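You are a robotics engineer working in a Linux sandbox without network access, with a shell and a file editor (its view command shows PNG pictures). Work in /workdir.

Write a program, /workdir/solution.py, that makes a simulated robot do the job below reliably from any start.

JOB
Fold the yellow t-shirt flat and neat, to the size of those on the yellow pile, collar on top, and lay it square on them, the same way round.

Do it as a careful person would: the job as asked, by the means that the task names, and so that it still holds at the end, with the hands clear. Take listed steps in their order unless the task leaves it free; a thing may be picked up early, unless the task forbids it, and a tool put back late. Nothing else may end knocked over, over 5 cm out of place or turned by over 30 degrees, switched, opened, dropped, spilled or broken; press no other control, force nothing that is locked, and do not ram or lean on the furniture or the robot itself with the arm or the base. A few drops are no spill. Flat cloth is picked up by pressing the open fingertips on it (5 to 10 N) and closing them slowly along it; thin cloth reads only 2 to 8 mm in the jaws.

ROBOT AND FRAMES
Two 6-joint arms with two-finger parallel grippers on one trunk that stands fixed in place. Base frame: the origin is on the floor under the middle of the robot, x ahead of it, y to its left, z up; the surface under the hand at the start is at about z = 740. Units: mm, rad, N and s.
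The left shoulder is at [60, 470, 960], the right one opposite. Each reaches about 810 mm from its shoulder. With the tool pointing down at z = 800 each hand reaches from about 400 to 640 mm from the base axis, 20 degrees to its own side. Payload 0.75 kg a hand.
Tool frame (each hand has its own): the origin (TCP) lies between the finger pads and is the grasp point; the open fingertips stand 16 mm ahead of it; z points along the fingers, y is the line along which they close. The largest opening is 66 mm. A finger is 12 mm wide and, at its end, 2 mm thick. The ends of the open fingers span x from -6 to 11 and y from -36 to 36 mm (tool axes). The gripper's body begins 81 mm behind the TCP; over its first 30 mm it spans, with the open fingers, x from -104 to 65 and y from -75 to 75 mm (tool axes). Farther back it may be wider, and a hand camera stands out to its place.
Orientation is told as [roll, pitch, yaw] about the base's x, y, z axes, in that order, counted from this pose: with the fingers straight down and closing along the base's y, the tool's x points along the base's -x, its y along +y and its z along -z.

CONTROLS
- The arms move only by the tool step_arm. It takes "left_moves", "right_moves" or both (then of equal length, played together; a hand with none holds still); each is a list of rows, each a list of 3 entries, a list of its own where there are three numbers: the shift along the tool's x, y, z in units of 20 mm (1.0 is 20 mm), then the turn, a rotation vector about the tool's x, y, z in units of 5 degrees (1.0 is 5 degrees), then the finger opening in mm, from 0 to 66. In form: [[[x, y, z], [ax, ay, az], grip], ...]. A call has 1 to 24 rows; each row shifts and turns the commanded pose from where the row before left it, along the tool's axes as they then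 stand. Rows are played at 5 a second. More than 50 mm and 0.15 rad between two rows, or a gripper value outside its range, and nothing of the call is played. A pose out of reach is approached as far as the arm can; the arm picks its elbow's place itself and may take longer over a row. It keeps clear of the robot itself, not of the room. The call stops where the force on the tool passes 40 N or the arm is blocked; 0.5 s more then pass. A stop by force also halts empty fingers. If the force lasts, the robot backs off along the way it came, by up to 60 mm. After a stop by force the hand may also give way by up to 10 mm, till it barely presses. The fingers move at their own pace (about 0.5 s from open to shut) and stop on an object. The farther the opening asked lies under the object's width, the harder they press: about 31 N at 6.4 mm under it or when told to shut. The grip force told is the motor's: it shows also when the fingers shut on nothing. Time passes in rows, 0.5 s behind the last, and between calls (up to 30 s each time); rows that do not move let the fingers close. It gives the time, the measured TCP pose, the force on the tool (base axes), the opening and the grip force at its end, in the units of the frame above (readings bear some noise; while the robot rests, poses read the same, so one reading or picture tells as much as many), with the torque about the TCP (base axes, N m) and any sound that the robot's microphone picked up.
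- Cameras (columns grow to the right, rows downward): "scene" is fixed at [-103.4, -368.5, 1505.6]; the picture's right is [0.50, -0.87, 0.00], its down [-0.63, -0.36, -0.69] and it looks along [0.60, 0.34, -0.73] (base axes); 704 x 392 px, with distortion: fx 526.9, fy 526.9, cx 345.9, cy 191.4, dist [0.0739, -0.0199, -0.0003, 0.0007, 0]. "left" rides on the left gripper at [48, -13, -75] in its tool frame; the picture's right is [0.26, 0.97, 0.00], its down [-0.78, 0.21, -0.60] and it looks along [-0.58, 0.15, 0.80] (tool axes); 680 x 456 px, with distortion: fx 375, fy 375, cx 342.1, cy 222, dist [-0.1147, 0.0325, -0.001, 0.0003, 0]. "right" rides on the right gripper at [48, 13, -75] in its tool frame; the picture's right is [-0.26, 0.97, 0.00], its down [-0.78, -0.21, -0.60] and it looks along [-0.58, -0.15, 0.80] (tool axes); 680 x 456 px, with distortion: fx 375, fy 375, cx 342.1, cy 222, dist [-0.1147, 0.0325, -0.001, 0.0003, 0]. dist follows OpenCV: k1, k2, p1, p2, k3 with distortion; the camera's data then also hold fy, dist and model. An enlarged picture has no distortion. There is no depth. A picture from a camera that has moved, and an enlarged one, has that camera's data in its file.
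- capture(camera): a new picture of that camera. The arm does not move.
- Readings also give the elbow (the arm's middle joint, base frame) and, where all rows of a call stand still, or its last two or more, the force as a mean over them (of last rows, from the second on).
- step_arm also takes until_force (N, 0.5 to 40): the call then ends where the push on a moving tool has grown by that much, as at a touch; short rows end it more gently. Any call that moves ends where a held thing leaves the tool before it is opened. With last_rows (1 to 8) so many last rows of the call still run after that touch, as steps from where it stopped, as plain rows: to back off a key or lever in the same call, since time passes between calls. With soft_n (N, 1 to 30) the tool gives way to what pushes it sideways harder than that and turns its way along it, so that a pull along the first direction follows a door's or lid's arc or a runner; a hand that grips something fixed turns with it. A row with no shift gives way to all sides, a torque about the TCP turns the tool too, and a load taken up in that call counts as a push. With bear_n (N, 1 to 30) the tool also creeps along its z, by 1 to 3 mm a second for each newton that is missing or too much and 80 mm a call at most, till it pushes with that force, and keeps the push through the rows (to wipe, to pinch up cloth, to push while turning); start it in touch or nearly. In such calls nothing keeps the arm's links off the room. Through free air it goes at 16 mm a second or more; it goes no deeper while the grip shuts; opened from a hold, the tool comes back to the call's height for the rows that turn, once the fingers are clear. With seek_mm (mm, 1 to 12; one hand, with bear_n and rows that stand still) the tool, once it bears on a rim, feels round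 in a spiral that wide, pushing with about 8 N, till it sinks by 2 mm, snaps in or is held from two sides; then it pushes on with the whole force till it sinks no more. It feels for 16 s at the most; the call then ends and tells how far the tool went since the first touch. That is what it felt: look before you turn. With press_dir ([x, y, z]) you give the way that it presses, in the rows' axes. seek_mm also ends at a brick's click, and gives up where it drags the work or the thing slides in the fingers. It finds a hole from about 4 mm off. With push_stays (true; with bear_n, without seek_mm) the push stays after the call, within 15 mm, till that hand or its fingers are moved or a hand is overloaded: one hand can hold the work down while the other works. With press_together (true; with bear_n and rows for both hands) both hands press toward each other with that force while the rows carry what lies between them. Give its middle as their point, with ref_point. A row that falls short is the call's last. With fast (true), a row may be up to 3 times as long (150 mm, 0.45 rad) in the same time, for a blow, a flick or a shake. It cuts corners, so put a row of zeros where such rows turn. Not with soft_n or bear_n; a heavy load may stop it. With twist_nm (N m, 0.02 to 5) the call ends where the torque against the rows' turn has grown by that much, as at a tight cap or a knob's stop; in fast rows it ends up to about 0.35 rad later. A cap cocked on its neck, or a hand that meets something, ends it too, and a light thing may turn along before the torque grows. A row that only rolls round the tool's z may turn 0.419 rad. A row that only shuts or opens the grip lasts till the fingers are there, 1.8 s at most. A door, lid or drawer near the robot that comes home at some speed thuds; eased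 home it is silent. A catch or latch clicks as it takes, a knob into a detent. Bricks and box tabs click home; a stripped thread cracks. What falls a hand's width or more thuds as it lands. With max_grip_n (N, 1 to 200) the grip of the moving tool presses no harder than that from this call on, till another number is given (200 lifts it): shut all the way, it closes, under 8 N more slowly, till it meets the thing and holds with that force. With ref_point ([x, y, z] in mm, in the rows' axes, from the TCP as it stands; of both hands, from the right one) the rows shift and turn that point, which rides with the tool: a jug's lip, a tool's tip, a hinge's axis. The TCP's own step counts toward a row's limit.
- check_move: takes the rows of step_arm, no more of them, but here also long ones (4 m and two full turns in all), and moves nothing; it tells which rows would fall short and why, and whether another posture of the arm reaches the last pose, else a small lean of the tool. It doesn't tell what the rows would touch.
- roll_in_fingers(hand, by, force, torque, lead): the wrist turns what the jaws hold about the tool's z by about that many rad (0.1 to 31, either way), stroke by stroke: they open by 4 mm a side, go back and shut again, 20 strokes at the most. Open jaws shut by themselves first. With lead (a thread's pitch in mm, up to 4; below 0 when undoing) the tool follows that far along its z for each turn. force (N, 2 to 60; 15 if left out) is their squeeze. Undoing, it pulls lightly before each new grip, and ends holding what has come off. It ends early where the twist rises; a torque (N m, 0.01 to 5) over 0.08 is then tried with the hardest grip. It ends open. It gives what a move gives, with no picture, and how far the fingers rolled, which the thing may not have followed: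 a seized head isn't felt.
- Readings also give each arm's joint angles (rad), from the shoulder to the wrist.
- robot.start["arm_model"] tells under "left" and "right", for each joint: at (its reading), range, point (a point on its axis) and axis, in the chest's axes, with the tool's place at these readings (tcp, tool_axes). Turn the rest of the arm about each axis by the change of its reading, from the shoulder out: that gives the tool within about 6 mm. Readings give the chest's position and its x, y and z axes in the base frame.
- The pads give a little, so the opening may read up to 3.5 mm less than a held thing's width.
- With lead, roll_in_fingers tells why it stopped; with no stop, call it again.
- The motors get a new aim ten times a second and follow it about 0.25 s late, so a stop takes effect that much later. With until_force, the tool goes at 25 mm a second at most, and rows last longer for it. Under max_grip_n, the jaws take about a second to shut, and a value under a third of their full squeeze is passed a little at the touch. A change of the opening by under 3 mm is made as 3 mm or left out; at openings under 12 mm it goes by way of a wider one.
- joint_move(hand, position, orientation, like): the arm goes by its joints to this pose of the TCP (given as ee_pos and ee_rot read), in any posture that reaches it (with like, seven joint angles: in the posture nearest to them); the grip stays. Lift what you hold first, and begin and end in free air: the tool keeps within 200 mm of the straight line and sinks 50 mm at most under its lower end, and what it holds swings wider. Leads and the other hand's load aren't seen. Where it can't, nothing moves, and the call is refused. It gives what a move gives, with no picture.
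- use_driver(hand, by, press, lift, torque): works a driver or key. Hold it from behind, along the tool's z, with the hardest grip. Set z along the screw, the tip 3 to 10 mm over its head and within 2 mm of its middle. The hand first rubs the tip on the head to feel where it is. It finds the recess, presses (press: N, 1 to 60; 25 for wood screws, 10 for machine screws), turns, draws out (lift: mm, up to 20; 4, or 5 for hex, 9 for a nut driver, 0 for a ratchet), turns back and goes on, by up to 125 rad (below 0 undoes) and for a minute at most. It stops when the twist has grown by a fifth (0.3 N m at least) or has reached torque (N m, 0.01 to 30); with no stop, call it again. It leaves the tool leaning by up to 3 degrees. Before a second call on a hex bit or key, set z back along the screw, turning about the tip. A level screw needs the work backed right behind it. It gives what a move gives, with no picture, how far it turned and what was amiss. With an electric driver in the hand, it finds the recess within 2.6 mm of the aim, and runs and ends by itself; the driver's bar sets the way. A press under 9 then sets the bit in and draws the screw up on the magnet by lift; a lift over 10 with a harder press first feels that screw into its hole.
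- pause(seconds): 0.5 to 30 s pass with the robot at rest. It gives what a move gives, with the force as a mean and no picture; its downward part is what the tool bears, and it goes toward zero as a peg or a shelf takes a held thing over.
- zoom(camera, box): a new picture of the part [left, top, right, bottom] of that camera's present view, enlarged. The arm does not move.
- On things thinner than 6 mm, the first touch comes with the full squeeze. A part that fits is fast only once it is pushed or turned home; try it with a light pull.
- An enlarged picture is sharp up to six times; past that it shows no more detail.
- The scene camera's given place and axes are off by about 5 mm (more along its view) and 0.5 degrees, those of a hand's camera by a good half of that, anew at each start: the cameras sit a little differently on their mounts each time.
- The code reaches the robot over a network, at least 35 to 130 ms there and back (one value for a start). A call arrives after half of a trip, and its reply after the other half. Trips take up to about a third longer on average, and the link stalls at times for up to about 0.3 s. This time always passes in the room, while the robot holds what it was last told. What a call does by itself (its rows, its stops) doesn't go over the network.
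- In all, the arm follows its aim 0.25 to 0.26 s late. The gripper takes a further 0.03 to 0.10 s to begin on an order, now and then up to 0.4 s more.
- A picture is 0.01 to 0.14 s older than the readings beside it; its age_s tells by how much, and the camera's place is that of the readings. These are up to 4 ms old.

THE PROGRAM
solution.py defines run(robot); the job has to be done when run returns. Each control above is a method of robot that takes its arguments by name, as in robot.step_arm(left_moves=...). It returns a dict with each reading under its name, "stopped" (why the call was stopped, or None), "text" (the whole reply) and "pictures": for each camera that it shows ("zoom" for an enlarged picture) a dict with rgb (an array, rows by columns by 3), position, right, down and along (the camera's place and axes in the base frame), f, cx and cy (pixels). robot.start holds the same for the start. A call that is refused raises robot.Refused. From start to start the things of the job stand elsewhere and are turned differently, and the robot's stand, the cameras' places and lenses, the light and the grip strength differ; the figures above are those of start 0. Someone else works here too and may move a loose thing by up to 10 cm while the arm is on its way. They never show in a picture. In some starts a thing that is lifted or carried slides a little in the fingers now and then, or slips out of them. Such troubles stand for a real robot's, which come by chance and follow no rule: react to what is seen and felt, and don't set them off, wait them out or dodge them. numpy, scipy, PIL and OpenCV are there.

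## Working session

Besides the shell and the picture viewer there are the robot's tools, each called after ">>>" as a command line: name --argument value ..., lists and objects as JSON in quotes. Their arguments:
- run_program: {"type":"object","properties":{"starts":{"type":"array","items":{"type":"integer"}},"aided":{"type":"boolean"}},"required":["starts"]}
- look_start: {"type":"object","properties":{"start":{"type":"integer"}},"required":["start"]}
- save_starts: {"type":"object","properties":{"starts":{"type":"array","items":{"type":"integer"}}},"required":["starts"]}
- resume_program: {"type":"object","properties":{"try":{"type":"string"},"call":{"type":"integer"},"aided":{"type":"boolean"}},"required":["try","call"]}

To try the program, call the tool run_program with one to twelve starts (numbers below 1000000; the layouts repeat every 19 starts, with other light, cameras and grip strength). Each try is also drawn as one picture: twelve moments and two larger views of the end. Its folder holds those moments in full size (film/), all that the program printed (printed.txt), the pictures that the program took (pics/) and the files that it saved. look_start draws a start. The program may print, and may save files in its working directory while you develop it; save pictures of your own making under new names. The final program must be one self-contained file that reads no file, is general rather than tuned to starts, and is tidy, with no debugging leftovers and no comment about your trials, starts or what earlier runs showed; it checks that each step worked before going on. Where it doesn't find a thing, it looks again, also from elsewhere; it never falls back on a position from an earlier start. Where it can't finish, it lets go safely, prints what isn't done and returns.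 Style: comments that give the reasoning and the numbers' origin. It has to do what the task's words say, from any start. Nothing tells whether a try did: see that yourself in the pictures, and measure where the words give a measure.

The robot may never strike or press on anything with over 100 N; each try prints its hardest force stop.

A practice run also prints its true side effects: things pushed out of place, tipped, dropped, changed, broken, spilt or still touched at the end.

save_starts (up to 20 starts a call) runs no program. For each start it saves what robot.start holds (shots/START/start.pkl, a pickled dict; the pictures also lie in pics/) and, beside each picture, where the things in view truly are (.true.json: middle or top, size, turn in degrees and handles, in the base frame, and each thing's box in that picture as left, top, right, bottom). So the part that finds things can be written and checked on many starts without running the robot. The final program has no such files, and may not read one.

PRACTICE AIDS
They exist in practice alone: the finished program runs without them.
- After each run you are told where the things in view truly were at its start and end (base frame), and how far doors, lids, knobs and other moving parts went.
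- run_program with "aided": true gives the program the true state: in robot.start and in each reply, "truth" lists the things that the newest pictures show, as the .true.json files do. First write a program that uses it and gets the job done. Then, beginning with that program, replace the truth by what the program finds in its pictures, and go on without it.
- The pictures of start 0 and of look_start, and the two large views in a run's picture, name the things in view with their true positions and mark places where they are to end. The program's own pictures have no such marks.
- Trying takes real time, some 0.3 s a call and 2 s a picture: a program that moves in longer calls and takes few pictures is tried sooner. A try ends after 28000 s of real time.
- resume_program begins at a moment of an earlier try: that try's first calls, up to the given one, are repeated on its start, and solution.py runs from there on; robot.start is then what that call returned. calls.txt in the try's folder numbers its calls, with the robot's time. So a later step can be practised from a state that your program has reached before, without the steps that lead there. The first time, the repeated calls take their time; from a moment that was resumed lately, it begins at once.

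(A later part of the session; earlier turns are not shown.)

```bash
cd /workdir && ls && wc -l src/*.py dev/*.py && cat mk.sh && cat src/a_*.py src/b_*.py
```

```text
dev
mk.sh
old
pics
runs
shots
solution.py
src
start0
   457 src/a_motion.py
   180 src/b_camera.py
    86 src/c_top.py
   101 src/d_shirt.py
   179 src/e_work.py
   426 src/f_job.py
    13 dev/cache.py
    85 dev/cal1.py
    38 dev/common.py
    18 dev/crops.py
   125 dev/dbg.py
    86 dev/e1.py
    41 dev/e2.py
    90 dev/e3.py
    15 dev/evfit.py
    19 dev/f1.py
    23 dev/f2.py
    44 dev/fake.py
    20 dev/g1.py
    17 dev/g2.py
    24 dev/g3.py
    10 dev/g4.py
     9 dev/g5.py
    15 dev/h1.py
    77 dev/lib0.py
    10 dev/off.py
    21 dev/plans.py
    15 dev/runway.py
    12 dev/sheet.py
    20 dev/show.py
    24 dev/slide.py
     6 dev/st.py
     9 dev/state.py
     5 dev/sub.py
    18 dev/tops.py
    33 dev/vis.py
    14 dev/which.py
  2385 total
#!/bin/sh
cd /workdir && cat src/*.py dev/dbg.py dev/which.py "$@" > solution.py
import itertools
from dataclasses import dataclass
from functools import cached_property

import cv2
import numpy as np
from scipy import ndimage
from scipy.interpolate import BPoly
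from scipy.optimize import least_squares
from scipy.spatial import cKDTree
from scipy.spatial.transform import Rotation

HANDS = ("left", "right")
TABLE_Z = 740.0   # the work surface, from the task
TIP = 16.0        # the fingertips stand this far ahead of the TCP
OPEN = 66.0
AHEAD, LEFT, UP = np.eye(3)
DOWN = np.diag([-1.0, 1.0, -1.0])   # tool axes at roll = pitch = yaw = 0


class GiveUp(Exception):
    """The job cannot be finished; the message says what is not done."""


class Interrupted(Exception):
    """A step failed in a way that a new look may mend."""


class Unreachable(Interrupted):
    """No safe way was found for a move; nothing of it has been played."""


class Untidy(Exception):
    """The shirt is not as the last step should have left it: it must be folded anew."""


def require(condition, complaint):
    if not condition:
        raise Untidy(complaint)


# ---------------------------------------------------------------- geometry

def length(v):
    return np.linalg.norm(v, axis=-1)


def unit(v):
    v = np.asarray(v, float)
    return v / np.maximum(length(v), 1e-9)[..., None]


def heading(v):
    return np.arctan2(v[..., 1], v[..., 0])


def direction(angle):
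    return np.stack([np.cos(angle), np.sin(angle)], -1)


def across(v):
    """The plane vector v, turned a quarter to the left."""
    return np.stack([-v[..., 1], v[..., 0]], -1)


def wrap(angle, period=2 * np.pi):
    return (angle + period / 2) % period - period / 2


def above(xy, height):
    return np.array([xy[0], xy[1], TABLE_Z + height])


def turn(rotvecs):
    rotvecs = np.asarray(rotvecs, float)
    return Rotation.from_rotvec(rotvecs.reshape(-1, 3)).as_matrix().reshape(rotvecs.shape + (3,))


def about(axis, angles):
    return turn(np.multiply.outer(angles, axis))


def rotvec(matrix):
    return Rotation.from_matrix(matrix).as_rotvec()


def tool_axes(yaw, lean=0.0, tilt=0.0):
    """Fingers down, then swung toward the yaw (lean) and to its left (tilt).

    Leaning keeps the closing line level; tilting does not.
    """
    swing = np.multiply.outer(tilt, AHEAD) - np.multiply.outer(lean, LEFT)
    return about(UP, yaw) @ turn(swing) @ DOWN


def between(first, second, share):
    return (first[0] + share * (second[0] - first[0]),
            first[1] @ turn(share * rotvec(first[1].T @ second[1])))


def dotted(line, spacing=8.0):
    """Evenly spaced points along a line of corners."""
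    return np.concatenate([np.linspace(a, b, int(length(np.subtract(b, a)) / spacing) + 1, endpoint=False)
                           for a, b in zip(line, line[1:])])


@dataclass
class Frame:
    """Plane axes of a garment: toward its collar and to the left of that."""

    origin: np.ndarray
    up: np.ndarray
    size: np.ndarray = None   # length and width, where it is a rectangle round the origin

    @property
    def axes(self):
        return np.array([self.up, across(self.up)])

    def place(self, point, side=1):
        return self.origin + self.way(point, side)

    def way(self, vector, side=1):
        return np.multiply(vector, (1, side)) @ self.axes

    def local(self, points):
        return (points - self.origin) @ self.axes.T

    def corners(self):
        return self.place(self.size / 2 * [(1, 1), (1, -1), (-1, -1), (-1, 1)])

    def outside(self, points):
        """How far points lie beyond the rectangle's edges; below zero within."""
        return (np.abs(self.local(points)) - self.size / 2).max(axis=-1)


# -------------------------------------------------------------------- arms

class Arm:
    """One arm. A pose is (point between the fingertips, tool axes).

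    The six angles are base yaw, upper arm's pitch from the vertical, elbow
    bend, forearm roll, wrist bend and tool roll. The true angles are the
    motors' angles plus `offset`, which the calibration finds. The methods
    take whole arrays of poses as well.
    """

    # The joint ranges of arm_model in these angles, less a margin for sag.
    # Elbow and wrist stay bent, so they never pass through a singularity.
    LOW = np.array([-2.0, -1.0, 0.38, -2.9, 0.25, -2.95])
    HIGH = np.array([2.0, 1.38, 2.7, 2.9, 2.14, 2.95])

    # Balls that cover the hand, as (x, y, z from the fingertips, radius):
    # fingers, both ends of their rail, motor, camera, palm and wrist.
    HAND_BALLS = np.array([(0, 0, -45, 28), (0, 50, -112, 36), (0, -50, -112, 36), (-80, 0, -115, 40),
                           (48, 0, -95, 22), (0, 0, -165, 38), (0, 0, -216, 38)], float)
    FOREARM_BALLS = np.array([0.17, 0.35, 0.55, 0.77, 1.0])   # from wrist to elbow
    RADII = np.r_[HAND_BALLS[:, 3], np.full(len(FOREARM_BALLS), 33)]

    def __init__(self, name, start):
        model = start["arm_model"][name]
        points = np.array(model["point"] + [model["tcp"]]) + start["chest position"]
        shoulder, elbow, wrist, tcp = points[[1, 3, 5, 7]]
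        self.name = name
        self.side = np.sign(shoulder[1])
        self.shoulder = shoulder
        self.upper = length(elbow - shoulder)
        self.fore = length(wrist - elbow)
        self.hand = length(tcp - wrist) + TIP
        self.offset = np.zeros(6)
        self.mount = np.zeros(6)   # the camera's turn and shift on the tool
        self.grip = OPEN
        self.read(start)
        self.sent = self.motors    # the pose that the next row starts from
        # High up before its own shoulder, the hand is out of the other's way.
        self.rest = (above((370, 400 * self.side), 420), tool_axes(-0.2 * self.side, 0.3))

    def read(self, reply):
        axes = Rotation.from_euler("xyz", reply[self.name + "_ee_rot"]).as_matrix() @ DOWN
        self.motors = (np.array(reply[self.name + "_ee_pos"]) + TIP * axes[:, 2], axes)
        self.force = np.array(reply[self.name + "_force"])
        self.width = reply[self.name + "_gripper_width"]

    def angles(self, pose):
        tip, axes = pose
        wrist = tip - self.hand * axes[..., 2] - self.shoulder
        a, b, c = self.upper, self.fore, length(wrist)
        bend = np.pi - np.arccos(np.clip((a * a + b * b - c * c) / (2 * a * b), -1, 1))
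        pitch = np.arccos(wrist[..., 2] / c) - np.arccos(np.clip((a * a + c * c - b * b) / (2 * a * c), -1, 1))
        forearm = about(UP, heading(wrist)) @ about(LEFT, pitch + bend - np.pi / 2)
        m = forearm.swapaxes(-1, -2) @ (axes[..., ::-1] * [1, 1, -1])
        return np.stack([heading(wrist), pitch, bend, np.arctan2(m[..., 1, 0], -m[..., 2, 0]),
                         np.arccos(np.clip(m[..., 0, 0], -1, 1)), np.arctan2(m[..., 0, 1], m[..., 0, 2])], -1)

    def elbow(self, q):
        return self.shoulder + self.upper * (about(UP, q[..., 0]) @ about(LEFT, q[..., 1]))[..., 2]

    def pose(self, q):
        forearm = about(UP, q[..., 0]) @ about(LEFT, q[..., 1] + q[..., 2] - np.pi / 2)
        m = forearm @ about(AHEAD, q[..., 3]) @ about(LEFT, q[..., 4]) @ about(AHEAD, q[..., 5])
        return self.elbow(q) + self.fore * forearm[..., 0] + self.hand * m[..., 0], m[..., ::-1] * [-1, 1, 1]

    def to_true(self, pose):
        return self.pose(self.angles(pose) + self.offset)

    def to_motors(self, pose):
        """The pose to command; one that would lock the elbow straight is drawn in."""
        tip, axes = pose
        wrist = tip - self.hand * axes[:, 2] - self.shoulder
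        excess = max(length(wrist) - (self.upper + self.fore) * np.cos(0.3 / 2), 0)
        return self.pose(self.angles((tip - excess * unit(wrist), axes)) - self.offset)

    def allows(self, q, margin=0.0):
        q = q - self.offset
        return np.all((q > self.LOW + margin) & (q < self.HIGH - margin), axis=-1)

    def reaches(self, pose):
        return self.allows(self.angles(pose))

    def balls(self, q):
        tip, axes = self.pose(q)
        hand = tip[..., None, :] + self.HAND_BALLS[:, :3] @ axes.swapaxes(-1, -2)
        wrist = hand[..., -1:, :]
        forearm = wrist + self.FOREARM_BALLS[:, None] * (self.elbow(q)[..., None, :] - wrist)
        return np.concatenate([hand, forearm], -2)

    @property
    def aim(self):
        return self.to_true(self.sent)

    @property
    def actual(self):
        return self.to_true(self.motors)

    @property
    def holds(self):
        # Empty jaws shut to 0; the thinnest cloth reads about 2 mm.
        return self.grip == 0 and self.width > 0.6


def gap(balls, others):
    """The least distance between the surfaces of two arms."""
    centres = length(balls[..., :, None, :] - others[..., None, :, :])
    return (centres - Arm.RADII[:, None] - Arm.RADII).min(axis=(-1, -2))


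@dataclass
class Room:
    """The table's edges and the pile. Until they are seen, only high moves are made."""

    near: float = 200.0
    far: float = 800.0
    left: float = 180.0
    right: float = -580.0
    pile: Frame = None
    pile_height: float = 0.0

    def ground(self, xy, margin):
        """The pile's height where it lies within the margin, sloping off to the table's."""
        return np.clip(self.pile_height + margin - self.pile.outside(xy), 0, self.pile_height) if self.pile else 0

    def clearance(self, balls):
        x, y, z = np.moveaxis(balls, -1, 0)
        height = z - TABLE_Z
        table = height - self.ground(balls[..., :2], Arm.RADII / 2)
        table[..., 0] = np.inf   # the fingers may touch it
        # A bench 140 mm higher begins just beyond the left edge, walls beyond the far
        # and the right one; the robot's own base plate ends at x = 170, 100 mm up.
        bench = np.hypot(np.maximum(self.left + 15 - y, 0), np.maximum(height - 145, 0))
        plate = np.hypot(np.maximum(x - 170, 0), np.maximum(height - 100, 0))
        return (np.minimum.reduce([table, bench, plate, self.far - x, y - self.right]) - Arm.RADII).min(axis=-1)


@dataclass
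class Station:
    """A place on the way of held cloth."""

    tips: list               # (x, y, height over the table) for each holding hand
    twist: float = 0.0       # the cloth's turn about the vertical since the pinch
    lean: tuple = (0, 0)     # where the fingers should swing from the vertical, rad
    care: float = 0.1        # how much that lean matters
    step: float = 45.0       # mm a row on the way here
    wring: float = 0.0       # the left hand's own yaw, and the right one's the other way
    pressing: bool = False   # both fingertips stand on the cloth


class Motion:
    """Plans moves clear of the room and of the other arm, and plays them."""

    MARGIN = 10.0   # mm; an arm comes to rest up to a centimetre off its command
    SWINGS = np.radians([(lean, tilt) for lean in range(-90, 91, 10) for tilt in range(-90, 91, 10)
                         if np.hypot(lean, tilt) < 95])

    def __init__(self, robot):
        self.robot = robot
        self.room = Room()
        self.arms = [Arm(name, robot.start) for name in HANDS]

    def other(self, arm):
        return self.arms[arm is self.arms[0]]

    def play(self, rows, fast=False):
        """Play rows of {arm: (true pose, opening)}; an arm left out holds still."""
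        moves = {arm: [] for arm in self.arms}
        for row in rows:
            goals = {arm: arm.to_motors(row[arm][0]) if arm in row else arm.sent for arm in self.arms}
            steps = {arm: (tip - arm.sent[0] - TIP * (axes - arm.sent[1])[:, 2], rotvec(arm.sent[1].T @ axes))
                     for arm, (tip, axes) in goals.items()}
            # A row may take 50 mm and 0.15 rad, a fast one three times that.
            size = max(max(length(shift) / 49.5, length(twist) / 0.148) for shift, twist in steps.values())
            count = max(1, int(np.ceil(size / (3 if fast else 1))))
            for arm, (shift, twist) in steps.items():
                arm.grip = float(row[arm][1]) if arm in row else arm.grip
                for i in range(count):
                    axes = arm.sent[1] @ turn(twist * i / count)
                    moves[arm].append([(axes.T @ shift / count / 20).tolist(),
                                       (np.degrees(twist) / count / 5).tolist(), arm.grip])
                arm.sent = goals[arm]
        for i in range(0, len(moves[self.arms[0]]), 24):
            self.call({arm.name + "_moves": moves[arm][i:i + 24] for arm in self.arms}, fast)

    def call(self, moves, fast):
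        try:
            reply = self.robot.step_arm(fast=fast, **moves)
            trouble = reply["stopped"] or ("out of reach" in reply["text"] and "a pose was out of reach")
        except self.robot.Refused as refusal:
            reply, trouble = self.robot.pause(seconds=0.5), str(refusal)
        for arm in self.arms:
            arm.read(reply)
            if trouble:   # the remaining rows were not played: go on from where the arms are
                arm.sent = arm.motors
        if trouble:
            raise Interrupted(trouble)

    @staticmethod
    def line(starts, goals, grip, step=45.0, fast=False):
        """Rows along straight lines between poses, about `step` mm each."""
        count = max(max(length(goals[arm][0] - starts[arm][0]) / step,
                        length(rotvec(starts[arm][1].T @ goals[arm][1])) / (0.3 if fast else 0.13))
                    for arm in goals)
        shares = np.linspace(0, 1, max(1, int(np.ceil(count - 0.05))) + 1)[1:]
        return [{arm: (between(starts[arm], goals[arm], share), grip) for arm in goals} for share in shares]

    def swing(self, goals, grips=None):
        """Move empty hands through free air, by way of their rest if need be."""
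        now = {arm: arm.angles(arm.aim) for arm in self.arms}
        end = {**now, **{arm: arm.angles(pose) for arm, pose in goals.items()}}
        rest = {arm: arm.angles(arm.rest) for arm in self.arms}
        routes = [[now, end]]
        routes += [[now, {**now, arm: end[arm]}, end] for arm in self.arms]
        routes += [[now, {**now, arm: rest[arm]}, {**end, arm: rest[arm]}, end] for arm in self.arms]
        routes += [[now, rest, end]]
        for route in routes:
< truncated lines 403-408 >
...IN, room[0] - 2, room[-1] - 2):
                rows = [{arm: (arm.pose(paths[arm][i]), (grips or {}).get(arm, arm.grip)) for arm in self.arms}
                        for i in range(1, len(room))]
                return self.play(rows + [{}], fast=True)
        raise Unreachable("no free way for the hands")

    @staticmethod
    def joint_path(first, last):
        """Joint angles row by row, with the fingertips kept from dipping."""
        pace = np.array([0.14, 0.14, 0.18, 0.3, 0.25, 0.35])   # rad a row; slower where heavy
        count = max(2, int(np.ceil(max(np.max(np.abs(last[arm] - first[arm]) / pace) for arm in first))))
        paths = {}
        for arm in first:
            q = np.linspace(first[arm], last[arm], count + 1)
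            tips, axes = arm.pose(q)
            tips[:, 2] = np.maximum(tips[:, 2], min(tips[0, 2], tips[-1, 2]))
            raised = arm.angles((tips, axes))
            paths[arm] = np.where(arm.allows(raised)[:, None], raised, q)[1:]
        return paths

    def plan(self, arms, closings, stations):
        """Poses of the holding hands at each station; the first is the pinch.

        The hands are planned one after the other, each keeping clear of what
        is known of the other one, and then once more with both known.
        """
        tips = np.array([station.tips for station in stations], float) + TABLE_Z * UP
        balls = {arm: np.tile(arm.balls(arm.angles(arm.rest)), (len(stations), 1, 1)) for arm in self.arms}
        for i, arm in enumerate(arms):   # to begin with, a hand is a column over its fingers
            balls[arm] = tips[:, i, None] + np.linspace(45, 170, len(Arm.RADII))[:, None] * UP
        twists = np.array([station.twist + station.wring * np.array([1, -1]) for station in stations])
        leans = np.array([station.lean for station in stations])
        plans, costs = {}, {}
        for i, arm in (list(enumerate(arms)) * 2)[:2 * len(arms) - 1]:
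            inward = (tips.mean(1) - tips[:, i])[:, :2]   # hands nearer than 180 mm both lean apart
            wishes = leans + unit(inward) * np.maximum(90 - length(inward), 0)[:, None] / 110
            costs[arm], plans[arm] = self.plan_hand(arm, stations, tips[:, i], heading(closings[i]) + twists[:, i],
                                                    wishes, balls[self.other(arm)])
            balls[arm] = arm.balls(plans[arm])
        return [{arm: arm.pose(plans[arm][i]) for arm in arms} for i in range(len(stations))], sum(costs.values())

    def plan_hand(self, arm, stations, tips, closings, wishes, others):
        """The cheapest joint angles along the stations, by dynamic programming.

        What costs: closing off the wanted line, leaning off the wanted way,
        and joint travel. The yaw follows the cloth, so as not to wring it.
        """
        cares = np.array([station.care for station in stations])
        pressing = np.array([station.pressing for station in stations])
        level = (self.SWINGS[:, 1] == 0) & (np.abs(self.SWINGS[:, 0]) < 0.9)
        best = (np.inf, None)
        for off, flip in itertools.product(np.radians([0, 15, -15, 30, -30, 45, -45, 65, -65, 90]), (0, np.pi)):
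            if 3 * off ** 2 >= best[0]:
                break
            yaws = closings + np.pi / 2 + flip + off
            axes = about(UP, yaws)[:, None] @ tool_axes(0.0, *self.SWINGS.T)
            q = arm.angles((tips[:, None], axes))
            free = arm.allows(q, 0.03)
            # There must be reach left to press, and to come and go from above.
            for lift in (-12, 80):
                free[pressing] &= level & arm.reaches((tips[pressing, None] + lift * UP, axes[pressing]))
            if not free.any(axis=1).all():
                continue
            balls = arm.balls(q[free])
            free[free] = np.minimum(self.room.clearance(balls), gap(balls, others[np.nonzero(free)[0]])) > self.MARGIN
            ahead = direction(yaws)[:, None]
            swings = self.SWINGS[:, :1] * ahead + self.SWINGS[:, 1:] * across(ahead)
            cost = np.where(free, cares[:, None] * length(swings - wishes[:, None]) ** 2, np.inf)
            total, back = cost[0] + 3 * off ** 2, []
            for i in range(1, len(tips)):
                travel = length(q[i][:, None] - q[i - 1])
                span = max(length(tips[i] - tips[i - 1]), 30) / 100
                options = total + np.where(travel < 1.3, 0.2 * travel ** 2 / span, np.inf)
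                back.append(options.argmin(axis=1))
                total = options.min(axis=1) + cost[i]
            if total.min() < best[0]:
                choice = [total.argmin()]
                for links in reversed(back):
                    choice.insert(0, links[choice[0]])
                best = (total.min(), q[np.arange(len(tips)), choice])
        if best[1] is None:
            raise Unreachable(f"the {arm.name} hand cannot follow the cloth's way")
        return best


def subdivide(stations, spacing=70.0):
    """Stations close enough that straight moves between them stay in reach and keep the cloth taut."""
    dense = stations[:1]
    for a, b in zip(stations, stations[1:]):
        first, last = np.array(a.tips, float), np.array(b.tips, float)
        twist = b.twist - a.twist
        count = int(np.ceil(max(length(last - first).max() / max(2 * b.step, spacing), abs(twist) / 0.4)))
        for share in np.arange(1, count) / max(count, 1):
            tips = sum(weight * (ends.mean(0) + (ends - ends.mean(0)) @ about(UP, part * twist).T)
                       for ends, weight, part in ((first, 1 - share, share), (last, share, share - 1)))
            lean = (1 - share) * np.array(a.lean) + share * np.array(b.lean)
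            dense.append(Station(tips, a.twist + share * twist, lean, min(a.care, b.care), b.step,
                                 a.wring + share * (b.wring - a.wring), a.pressing and b.pressing))
        dense.append(b)
    return dense

# ----------------------------------------------------------------- cameras

class View:
    """A picture, with its lens and the place that it was taken from."""

    def __init__(self, picture, arm=None):
        self.rgb = np.ascontiguousarray(picture["rgb"], np.uint8)
        self.lens = np.array([[picture["f"], 0, picture["cx"]],
                              [0, picture.get("fy", picture["f"]), picture["cy"]], [0, 0, 1]])
        self.dist = np.array(picture.get("dist", np.zeros(5)), float)
        self.position = np.array(picture["position"], float)
        self.axes = np.column_stack([picture["right"], picture["down"], picture["along"]])
        self.arm = arm
        if arm:
            tip, axes = arm.motors
            self.angles = arm.angles(arm.motors)
            self.on_tool = (axes.T @ (self.position - tip), axes.T @ self.axes)
            self.correct()

    def correct(self):
        """Place a hand camera by its arm's present calibration."""
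        arm = self.arm
        tip, axes = arm.pose(self.angles + arm.offset)
        self.position = tip + axes @ (self.on_tool[0] + arm.mount[3:])
        self.axes = axes @ turn(arm.mount[:3]) @ self.on_tool[1]

    def pixels(self, points):
        local = ((points - self.position) @ self.axes).astype(np.float32)
        depth = np.maximum(local[..., 2], 1)
        x, y = np.clip(local[..., 0] / depth, -3, 3), np.clip(local[..., 1] / depth, -3, 3)
        k1, k2, p1, p2, k3 = self.dist.tolist()
        r2 = x * x + y * y
        gain = 1 + r2 * (k1 + r2 * (k2 + r2 * k3))
        bent = np.stack([x * gain + 2 * p1 * x * y + p2 * (r2 + 2 * x * x),
                         y * gain + 2 * p2 * x * y + p1 * (r2 + 2 * y * y)], -1)
        bent[r2 > 2] = 9   # far outside the picture the lens formula folds back
        return (bent * self.lens.diagonal()[:2] + self.lens[:2, 2]).astype(np.float32)

    def sample(self, image, points):
        """The values of an image of this view where a grid of points shows."""
        return cv2.remap(image, self.pixels(points), None, cv2.INTER_LINEAR)

    def shows_past(self, balls, radius):
        """A mask of the pixels whose rays miss all the balls."""
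        rows, columns = np.indices(self.rgb.shape[:2])
        rays = unit(np.dstack([columns, rows, np.ones(rows.shape)]) @ np.linalg.inv(self.lens).T @ self.axes.T)
        offsets = balls - self.position
        return np.all(rays @ offsets.T < np.sqrt(np.maximum(length(offsets) ** 2 - radius ** 2, 0)), axis=-1)

    def colours(self):
        """Masks of the yellow cloth, of its red print and of the bare table."""
        smooth = cv2.GaussianBlur(self.rgb, (0, 0), 0.8).astype(np.float32)
        _, sat, val = cv2.split(cv2.cvtColor(smooth, cv2.COLOR_RGB2HSV))
        # The table is the bright grey thing in view: it gives the white balance.
        grey = sat < max(0.3, np.percentile(sat, 5) + 0.01)
        white = np.median(smooth[grey & (val >= np.percentile(val[grey], 75))], axis=0)
        hue, sat, val = cv2.split(cv2.cvtColor(smooth / np.maximum(white, 1), cv2.COLOR_RGB2HSV))
        yellow = (hue > 39) & (hue < 66) & (sat > 0.42) & (val > 0.2)   # wood lies below hue 39
        red = ((hue < 22) | (hue > 345)) & (sat > 0.5) & (val > 0.35)
        return yellow, red, (sat < 0.25) & (val > 0.6)

    def weave(self):
        """The cloth's fine pattern at an even contrast, stacked on its mask."""
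        yellow, red, _ = self.colours()
        mask = cv2.morphologyEx(np.float32(yellow | red), cv2.MORPH_CLOSE, np.ones((9, 9)))
        mask = cv2.erode(mask, np.ones((3, 3)))

        def blur(image, sigma):
            return cv2.GaussianBlur(image * mask, (0, 0), sigma) / (cv2.GaussianBlur(mask, (0, 0), sigma) + 1e-6)

        light = np.log(np.float32(self.rgb[..., :2]).mean(2) + 5)
        detail = blur(light, 0.7) - blur(light, 2.5)
        return np.dstack([mask * detail / np.sqrt(blur(detail ** 2, 2.5) + 1e-6), mask])


def grid(low, high, cell, z):
    """Points of a level plane; rows run along x and columns along y."""
    x, y = np.meshgrid(np.arange(low[0], high[0], cell), np.arange(low[1], high[1], cell), indexing="ij")
    return np.stack([x, y, np.full(x.shape, z)], -1).astype(float)


def camera_pose(arm, eye, target, yaw):
    """The pose whose camera sees the target between the open fingers.

    The camera is at eye, or as much nearer to the shoulder as reach demands.
    """
    lens = np.array([48, -13 * arm.side, -75 - TIP])   # from the task's camera data
    sight = unit([-0.55, 0.15 * arm.side, 0.82])
    rough = tool_axes(yaw, -0.6)
    for retreat in range(0, 240, 10):
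        place = eye + retreat * unit(arm.shoulder - eye)
        now, wanted = rough @ sight, unit(target - place)
        axes = about(unit(np.cross(now, wanted)), np.arccos(np.clip(now @ wanted, -1, 1))) @ rough
        if arm.allows(arm.angles((place - axes @ lens, axes)), 0.03):
            return place - axes @ lens, axes
    return None


def cloth_features(view):
    """SIFT features of the cloth's weave and print, and the rays to them.

    They are found in a top view, which makes far-apart views look alike.
    """
    points = grid((150, -660), (720, 240), 1.0, TABLE_Z + 35)
    yellow, red, _ = view.colours()
    mask = cv2.morphologyEx(view.sample(np.uint8(yellow | red), points), cv2.MORPH_CLOSE, np.ones((15, 15)))
    sift = cv2.SIFT_create(1200, contrastThreshold=0.005)
    keys, descriptors = sift.detectAndCompute(view.sample(view.rgb, points)[..., 1],
                                              cv2.erode(mask, np.ones((7, 7))))
    places = points[0, 0] + np.array([(k.pt[1], k.pt[0], 0) for k in keys]).reshape(-1, 3)
    rays = (places - view.position) @ view.axes
    return places[:, :2], descriptors, rays / np.linalg.norm(rays, axis=1, keepdims=True)


def match_views(views):
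    """Rows of (view i, view j, ray in i, ray in j) for features seen twice."""
    features = [cloth_features(view) for view in views]
    matches = []
    for (i, a), (j, b) in itertools.combinations(enumerate(features), 2):
        if min(len(a[0]), len(b[0])) < 10:
            continue
        pairs = np.array([(m.queryIdx, m.trainIdx) for m, second in cv2.BFMatcher().knnMatch(a[1], b[1], 2)
                          if m.distance < 0.72 * second.distance])
        if len(pairs) < 8:
            continue
        _, agree = cv2.estimateAffine2D(a[0][pairs[:, 0]], b[0][pairs[:, 1]], ransacReprojThreshold=6)
        pairs = pairs[agree.ravel() > 0]
        if len(pairs) >= 8:
            matches += [(i, j, a[2][m], b[2][n]) for m, n in pairs[::1 + len(pairs) // 25]]
    return matches


def fit_offsets(arms, views):
    """Set the joint offsets so that rays to the same feature meet.

    Returns the share of features whose rays then meet within 1.5 pixels.
    """
    matches = match_views(views)
    if sum(views[i].arm is not views[j].arm for i, j, _, _ in matches) < 30:
        return 0.0
    first, second, rays1, rays2 = (np.array(column) for column in zip(*matches))
    # Expected sizes: the wrist bears the task's 2 to 6 degrees, the long links
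    # only its "some millimetres"; a camera's mount is off 0.3 degrees and 3 mm.
    spread = np.r_[np.radians([1, 0.5, 0.5, 3, 3, 3, 0.25, 0.25, 0.25]), 2, 2, 2]

    def misses(x):
        for arm, values in zip(arms, x.reshape(2, -1) * spread):
            arm.offset, arm.mount = values[:6], values[6:]
        for view in views:
            view.correct()
        eyes, axes = np.array([v.position for v in views]), np.array([v.axes for v in views])
        u = np.einsum("nij,nj->ni", axes[first], rays1)
        v = np.einsum("nij,nj->ni", axes[second], rays2)
        base = eyes[second] - eyes[first]
        scale = np.sqrt((np.cross(base, u) ** 2 + np.cross(base, v) ** 2).sum(1)) + 1e-6
        return views[0].lens[0, 0] * (np.cross(u, v) * base).sum(1) / scale

    def residuals(x, knee):
        r = misses(x)   # beyond the knee, false matches count less and less
        return np.r_[0.5 * r / (1 + (r / knee) ** 2) ** 0.3, x]

    x = np.zeros(2 * len(spread))
    for knee in (10, 1):
        x = least_squares(residuals, x, args=(knee,), max_nfev=12).x
    return np.mean(np.abs(misses(x)) < 1.5)


def calibration_poses(arm, target):
    """Views of the target that between them work every joint of the arm."""
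    # The camera's place from the target (ahead, to the arm's side, up) and
    # the hand's yaw from the arm's own heading.
    stations = [(-20, 170, 300, 0), (80, 130, 260, 70), (0, 20, 330, 120), (-40, 60, 450, 95),
                (60, 30, 250, 10), (100, 200, 330, -60), (-50, 40, 260, -80), (30, 100, 480, -135)]
    poses = []
    for ahead, aside, up, yaw in stations:
        eye = target + [ahead, aside * arm.side, up]
        eye[:2] = np.clip(eye[:2], (300, -330), (560, 250))   # clear of the trunk and the walls
        poses.append(camera_pose(arm, eye, target, heading(eye - arm.shoulder) + arm.side * np.radians(yaw)))
    return [pose for pose in poses if pose]
```

```bash
cd /workdir && cat src/c_*.py src/d_*.py src/e_*.py
```

```text
# ---------------------------------------------------------------- top view

CELL = 2.0                             # mm; about the hand cameras' resolution
MAP_LOW = np.array([80.0, -740.0])     # the map spans all that the arms reach
MAP_HIGH = np.array([940.0, 340.0])
MAP = grid(MAP_LOW, MAP_HIGH, CELL, TABLE_Z)


def to_cells(xy):
    """Base-frame points as (column, row) of the map."""
    return ((np.asarray(xy) - MAP_LOW) / CELL)[..., ::-1]


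def to_mm(cells):
    return np.asarray(cells, float)[..., ::-1] * CELL + MAP_LOW


def disc(radius):
    size = 2 * int(round(radius / CELL)) + 1
    return cv2.getStructuringElement(cv2.MORPH_ELLIPSE, (size, size))


def places(mask):
    return np.argwhere(mask) * CELL + MAP_LOW


def outline(mask):
    contours, _ = cv2.findContours(np.uint8(mask), cv2.RETR_EXTERNAL, cv2.CHAIN_APPROX_NONE)
    return to_mm(max(contours, key=cv2.contourArea)[:, 0])


def pieces(mask, least_area):
    """The connected parts of a mask, the largest first."""
    labels, count = ndimage.label(mask)
    areas = np.bincount(labels.ravel(), minlength=count + 1) * CELL ** 2
    return [labels == i for i in np.argsort(-areas) if i and areas[i] >= least_area]


class TopView:
    """Several views merged on a level plane."""

    def __init__(self, views, height=3.0):
        self.views = views
        points = MAP + height * UP
        votes = sum(np.float32(view.sample(np.float32(np.dstack(view.colours())), points) > 0.5)
                    for view in views)
        yellow, red, table = votes.transpose(2, 0, 1)
        # Raised cloth hides table behind it, so one sight of bare table decides.
        cloth = cv2.morphologyEx(np.uint8((yellow + red > 0) & (table == 0)), cv2.MORPH_CLOSE, disc(4))
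        self.cloth = cv2.morphologyEx(np.uint8(ndimage.binary_fill_holes(cloth)), cv2.MORPH_OPEN, disc(2)) > 0
        self.red = self.cloth & (red > yellow)
        self.table = table > 0

    def table_edges(self):
        """The table's near and far x and its left and right y, from where it ends in the pictures."""
        surface = pieces(cv2.morphologyEx(np.uint8(self.table | self.cloth), cv2.MORPH_OPEN, disc(6)), 0)[0]
        x, y = places(surface).T
        near = [x[y == column].min() for column in np.arange(-200, 121, 20) if np.any(y == column)]
        left = [y[x == row].max() for row in np.arange(340, 641, 20) if np.any(x == row)]
        right = [y[x == row].min() for row in np.arange(380, 541, 20) if np.any(x == row)]
        # The far wall may be as pale as the table, but the gap between them is a dark line.
        points = grid((700, -260), (1020, 160), CELL, TABLE_Z)
        darkness = sum(cv2.morphologyEx(view.sample(np.float32(view.rgb).mean(2), points), cv2.MORPH_BLACKHAT,
                                        np.ones((11, 1))).sum(1) for view in self.views)
        return np.median(near), points[darkness.argmax(), 0, 0], np.percentile(left, 20), np.percentile(right, 70)

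    def relief(self, mask):
        """Heights of the cloth: at each cell, where the views' weave agrees best."""
        rows, columns = ndimage.find_objects(cv2.dilate(np.uint8(mask), disc(10)))[0]
        points = MAP[rows, columns]
        weaves = [view.weave() for view in self.views]
        levels, scores = np.arange(-15.0, 100.0, 3.0), []
        for level in levels:
            seen = np.array([view.sample(weave, points + level * UP) for view, weave in zip(self.views, weaves)])
            pairs = cv2.GaussianBlur(seen.sum(0) ** 2 - (seen ** 2).sum(0), (0, 0), 3)
            scores.append(pairs[..., 0] / (pairs[..., 1] + 0.5))
        scores = np.array(scores)
        peak = np.clip(scores.argmax(0), 1, len(levels) - 2)
        below, top, over = (np.take_along_axis(scores, peak[None] + i, 0)[0] for i in (-1, 0, 1))
        fine = np.clip((over - below) / (2 * np.maximum(2 * top - below - over, 1e-6)), -1, 1)
        # Cells without a clear match take the height of the nearest that has one.
        nearest = ndimage.distance_transform_edt(top < 0.17, return_distances=False, return_indices=True)
        heights = np.zeros(mask.shape, np.float32)
        heights[rows, columns] = ndimage.median_filter((levels[peak] + 3 * fine)[tuple(nearest)], 7)
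        return heights * mask


# --------------------------------------------------------------- the shirt

# The shirt lying flat, measured in top views, in mm from the middle of its
# hem: (toward the collar, to one side).
HEM = (0, 155)
ARMPIT = (250, 153)
CUFF = (243, 188)
SLEEVE = (322, 238)
SHOULDER = (390, 122)
NECK = (427, 53)
PRINT = (283, 0)      # the middle of the red print on its front
PRINT_AREA = 3950.0
HALF_SHAPE = np.array([(0, 0), HEM, ARMPIT, CUFF, SLEEVE, SHOULDER, (412, 68), NECK, (413, 25), (412, 0)], float)
SHAPE = np.concatenate([HALF_SHAPE, HALF_SHAPE[-2:0:-1] * (1, -1)])
FLAT_AREA = cv2.contourArea(np.float32(SHAPE))
ROLL = 3.0            # a fold is round: its edge lies this much short of its line
PRESSED = 9.0         # the folded shirt's thickness under a fingertip


class Cloth:
    """A garment as it is seen from above."""

    def __init__(self, mask, red, heights):
        self.mask = mask
        self.points = places(mask)
        self.heights = heights[mask]
        # The print shows no weave, so heights on it are guesses.
        woven = heights[mask & (cv2.dilate(np.uint8(red), disc(6)) == 0)]
        self.lump = np.ptp(np.percentile(woven, [50, 96])) if len(woven) else np.inf
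        self.edge = outline(mask)
        self.near_edge = cKDTree(self.edge)
        self.centre = self.points.mean(0)
        self.area = len(self.points) * CELL ** 2
        self.red = places(red & mask)
        self.print_share = len(self.red) * CELL ** 2 / PRINT_AREA

    def tips(self):
        """The outline's corners: places with cloth on less than 40 % of their surroundings."""
        share = cv2.filter2D(np.float32(self.mask), -1, disc(24) / disc(24).sum())
        columns, rows = np.int32(to_cells(self.edge)).T
        share = ndimage.gaussian_filter1d(share[rows, columns], 1.5, mode="wrap")
        return self.edge[(share < 0.4) & (share == ndimage.minimum_filter1d(share, 25, mode="wrap"))]

    def inward(self, spot):
        return unit(self.points[length(self.points - spot) < 40].mean(0) - spot)

    def corner(self, spot, outward, within=45):
        """The outline's outermost point near a spot."""
        distances = length(self.edge - spot)
        near = self.edge[distances < max(within, distances.min() + 15)]
        return near[near @ outward > (near @ outward).max() - 2].mean(0)

    def rim(self, start, outward, inset=0.0):
        """Where the line from start leaves the cloth for good, less an inset."""
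        offsets = self.points - start
        on_line = np.abs(offsets @ across(outward)) < 5
        require(on_line.any(), "the shirt does not lie as expected")
        return start + ((offsets[on_line] @ outward).max() - inset) * outward

    def height_at(self, spot):
        return np.median(self.heights[np.argsort(length(self.points - spot))[:150]])

    def agreement(self, points):
        """How well points run along the outline, from 0 to 1."""
        return np.mean(1 / (1 + (self.near_edge.query(points)[0] / 14) ** 4))

    def box(self, hint):
        """The smallest rectangle round the cloth, with its up nearest to the hint."""
        centre, _, angle = cv2.minAreaRect(np.float32(self.edge))
        ups = direction(np.radians(angle + np.arange(0, 360, 90)))
        frame = Frame(np.array(centre), ups[np.argmax(ups @ hint)])
        frame.size = np.ptp(frame.local(self.edge), axis=0)
        return frame

    @cached_property
    def flat_shape(self):
        """The frame in which the flat shape fits best, tried with each tip as a hem corner.

        Folds only take cloth inside the flat shape, so cloth beyond it counts against a fit.
        """
        dots, best = dotted(np.r_[SHAPE, SHAPE[:1]]), (-np.inf, Frame(self.centre, LEFT[:2]))
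        for tip, side, swing in itertools.product(self.tips(), (1, -1), (-0.2, 0.0, 0.2)):
            frame = Frame(tip, direction(heading(self.inward(tip)) + side * np.pi / 4 + swing))
            frame.origin = tip - frame.way(HEM, side)
            for reach in np.linspace(35, 12, 12):   # draw the shape toward the nearest outline points
                placed = frame.place(dots)
                distances, nearest = self.near_edge.query(placed)
                weights = 1 / (1 + (distances / reach) ** 4)
                pivot = np.average(placed, 0, weights)
                pulls, levers = self.edge[nearest] - placed, across(placed - pivot)
                twist = weights @ (pulls * levers).sum(1) / (weights @ length(levers) ** 2)
                frame = Frame(frame.origin + np.average(pulls, 0, weights) + twist * across(frame.origin - pivot),
                              direction(heading(frame.up) + twist))
            inside = cv2.fillPoly(np.zeros(self.mask.shape, np.uint8), [np.int32(to_cells(frame.place(SHAPE)))], 1)
            score = self.agreement(frame.place(dots)) - 2 * np.mean(inside[self.mask] == 0)
            if self.print_share > 0.5:
                score += 0.15 * np.exp(-(length(frame.place(PRINT) - self.red.mean(0)) / 50) ** 2)
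            best = max(best, (score, frame), key=lambda fit: fit[0])
        return best[1]


# ------------------------------------------------------------------ skills

@dataclass
class Grab:
    """Where a hand pinches the cloth, and the line along which it closes."""

    spot: np.ndarray
    closing: np.ndarray
    opening: float = 34.0
    height: float = 0.0   # of the firm ground under the cloth, over the table


class Worker:
    """What the robot can do: look, calibrate itself and move cloth."""

    def __init__(self, robot):
        self.robot = robot
        self.motion = Motion(robot)
        self.room = self.motion.room
        self.arms = self.left, self.right = self.motion.arms
        self.scene = None   # the fixed camera's colour masks at the last look

    def view(self, arm):
        return View(self.robot.capture(camera=arm.name)["pictures"][arm.name], arm)

    def views_from(self, stops, target=None):
        """Pictures of a target, or else straight down; each stop maps arms to their camera's (x, y, height)."""
        views = []
        for stop in stops:
            poses = {arm: camera_pose(arm, above((x, y), height),
                                      above((x, y - 15 * arm.side) if target is None else target, 0),
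                                      np.pi + 0.25 * arm.side) for arm, (x, y, height) in stop.items()}
            self.motion.swing({arm: poses.get(arm) or arm.rest for arm in self.arms}, dict.fromkeys(self.arms, OPEN))
            views += [self.view(arm) for arm in stop]
        return views

    def look(self, stops, target=None, height=3.0):
        top = TopView(self.views_from(stops, target), height)
        self.scene = self.scene_colours()
        return top

    def look_closely(self, spot, height):
        """A place in the right arm's half of the table, seen by its camera from four sides."""
        middle = np.clip(spot, (380, self.room.right + 210), (560, -150))
        eyes = middle + [(70, 90), (70, -60), (-60, -60), (-60, 90)]
        return self.look([{self.right: (x, y, 440)} for x, y in eyes], spot, height)

    def scene_colours(self):
        """The fixed camera's colour masks, without the arms: in bright light they look like the table."""
        view = View(self.robot.capture(camera="scene")["pictures"]["scene"])
        balls = [arm.balls(arm.angles(arm.actual)) for arm in self.arms]
        balls += [np.linspace(arm.shoulder, lower[-1], 5) for arm, lower in zip(self.arms, balls)]
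        return view.colours() & view.shows_past(np.concatenate(balls), 70)

    def check_unmoved(self):
        """In the fixed camera, cloth and bare table must not have changed places since the look."""
        (yellow, _, table), (yellow_now, _, table_now) = self.scene, self.scene_colours()
        changed = ndimage.binary_opening((yellow & table_now) | (table & yellow_now), np.ones((3, 3)))
        if changed.sum() > 100 + 0.02 * yellow.sum():
            raise Interrupted("something was moved since the last look")

    def calibrate(self, target, views):
        """Find how far the joints truly stand from their readings."""
        views = list(views)
        for arm in self.arms:
            for pose in calibration_poses(arm, target):
                self.motion.swing({arm: pose, self.motion.other(arm): self.motion.other(arm).rest})
                views.append(self.view(arm))
        return fit_offsets(self.arms, views)

    def plan(self, options):
        """The grabs, stations and poses of the first option that the arms can do.

        An option is (grabs, way): two grabs are for the left and right hand, one for the right.
        """
        for grabs, way in options:
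            start = [Station([(*grab.spot, grab.height) for grab in grabs], care=0.6, pressing=True)]
            if not way[0].pressing:
                start.append(Station([(*grab.spot, grab.height + 15) for grab in grabs]))
            stations = subdivide(start + way)
            for station in stations[2:]:   # the fingers pass over the pile, never through it
                station.tips = np.array(station.tips, float)
                station.tips[:, 2] = np.maximum(station.tips[:, 2], 1.45 * self.room.ground(station.tips[:, :2], 20))
            arms = self.arms[-len(grabs):]
            try:
                return dict(zip(arms, grabs)), stations, self.motion.plan(arms, [g.closing for g in grabs], stations)[0]
            except Unreachable:
                continue
        raise Unreachable("the cloth is out of reach")

    def move_cloth(self, options):
        """Pinch, carry along a way and let go at its end."""
        grabs, stations, poses = self.plan(options)
        motion, arms = self.motion, list(grabs)
        rows = [row for first, last, station in zip(poses[1:], poses[2:], stations[2:])
                for row in motion.line(first, last, 0, station.step, fast=station.step > 50)]
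        self.approach(poses[0], grabs)
        try:
            self.press(poses[0])
            self.close_slowly(arms)
            motion.play(motion.line(poses[0], poses[1], 0, 8))
            self.check_hold(arms, "missed")
            self.carry(rows, fast=any(station.step > 50 for station in stations))
            self.check_hold(arms, "lost")
        finally:
            self.let_go(arms)

    def slide_cloth(self, options):
        """Slide folded cloth under the right hand's open fingertips.

        Its layers grip each other better than the table, so it moves as one piece.
        """
        grabs, _, poses = self.plan(options)
        motion, arm = self.motion, self.right
        self.approach(poses[0], grabs)
        try:
            self.press(poses[0])
            depth = (arm.aim[0] - poses[0][arm][0]) * UP
            poses = [{arm: (pose[arm][0] + depth, pose[arm][1])} for pose in poses]
            motion.play([row for first, last in zip(poses, poses[1:]) for row in motion.line(first, last, arm.grip, 20)])
        finally:
            motion.play([{arm: ((arm.aim[0] + lift * UP, arm.aim[1]), arm.grip)} for lift in (10, 25, 50, 90)])

    def carry(self, rows, fast):
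        """If the cloth slips from one of two hands, the other still lays it down."""
        try:
            self.motion.play(rows, fast)
        except Interrupted:
            holding = [arm for arm in rows[0] if arm.holds]
            if not 0 < len(holding) < len(rows[0]):
                raise
            here = np.argmin([length(row[holding[0]][0][0] - holding[0].aim[0]) for row in rows])
            self.motion.play(rows[here + 1:])

    @staticmethod
    def check_hold(arms, verb):
        for arm in arms:
            if not arm.holds:
                raise Interrupted(f"the {arm.name} hand {verb} the cloth")

    def approach(self, poses, grabs):
        goals = {arm: (poses[arm][0] + 80 * UP, poses[arm][1]) if arm in poses else arm.rest for arm in self.arms}
        self.motion.swing(goals, {arm: grab.opening for arm, grab in grabs.items()})

    def press(self, poses):
        """Set the open fingertips on the cloth with the task's 5 to 10 N."""
        trim = dict.fromkeys(poses, 0)

        def lower(*heights):
            self.motion.play([{arm: ((tip + trim[arm] + height * UP, axes), arm.grip)
                               for arm, (tip, axes) in poses.items()} for height in heights])

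        lower(50, 25)
        self.check_unmoved()
        trim = {arm: arm.aim[0] - arm.actual[0] for arm in poses}   # what friction holds back
        friction = {arm: arm.force[2] for arm in poses}
        lower(12, 4, 0)
        for _ in range(5):
            light = [arm for arm in poses if arm.force[2] - friction[arm] < 5]
            if not light:
                break
            trim.update({arm: trim[arm] - 2.5 * UP for arm in light})
            lower(0)

    def close_slowly(self, arms):
        """In six steps, nodding by a millimetre: a row that stood quite still would wait for the fingers."""
        steps = [(-(i % 2), 1 - i / 6) for i in range(1, 7)] + [(1, 0), (2, 0)]
        self.motion.play([{arm: ((arm.aim[0] + nod * UP, arm.aim[1]), share * arm.grip) for arm in arms}
                          for nod, share in steps])

    def let_go(self, arms):
        """Open a little and draw the fingers out of the cloth along themselves."""
        def row(back, up, opening):
            return {arm: ((arm.aim[0] - back * arm.aim[1][:, 2] + up * UP, arm.aim[1]), opening) for arm in arms}

        self.motion.play([row(0, 2, 22), row(0, 4, 22), row(0, 6, 22), row(12, 10, 22), row(25, 20, 30),
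                          row(30, 55, 30), row(35, 80, 30)])
```

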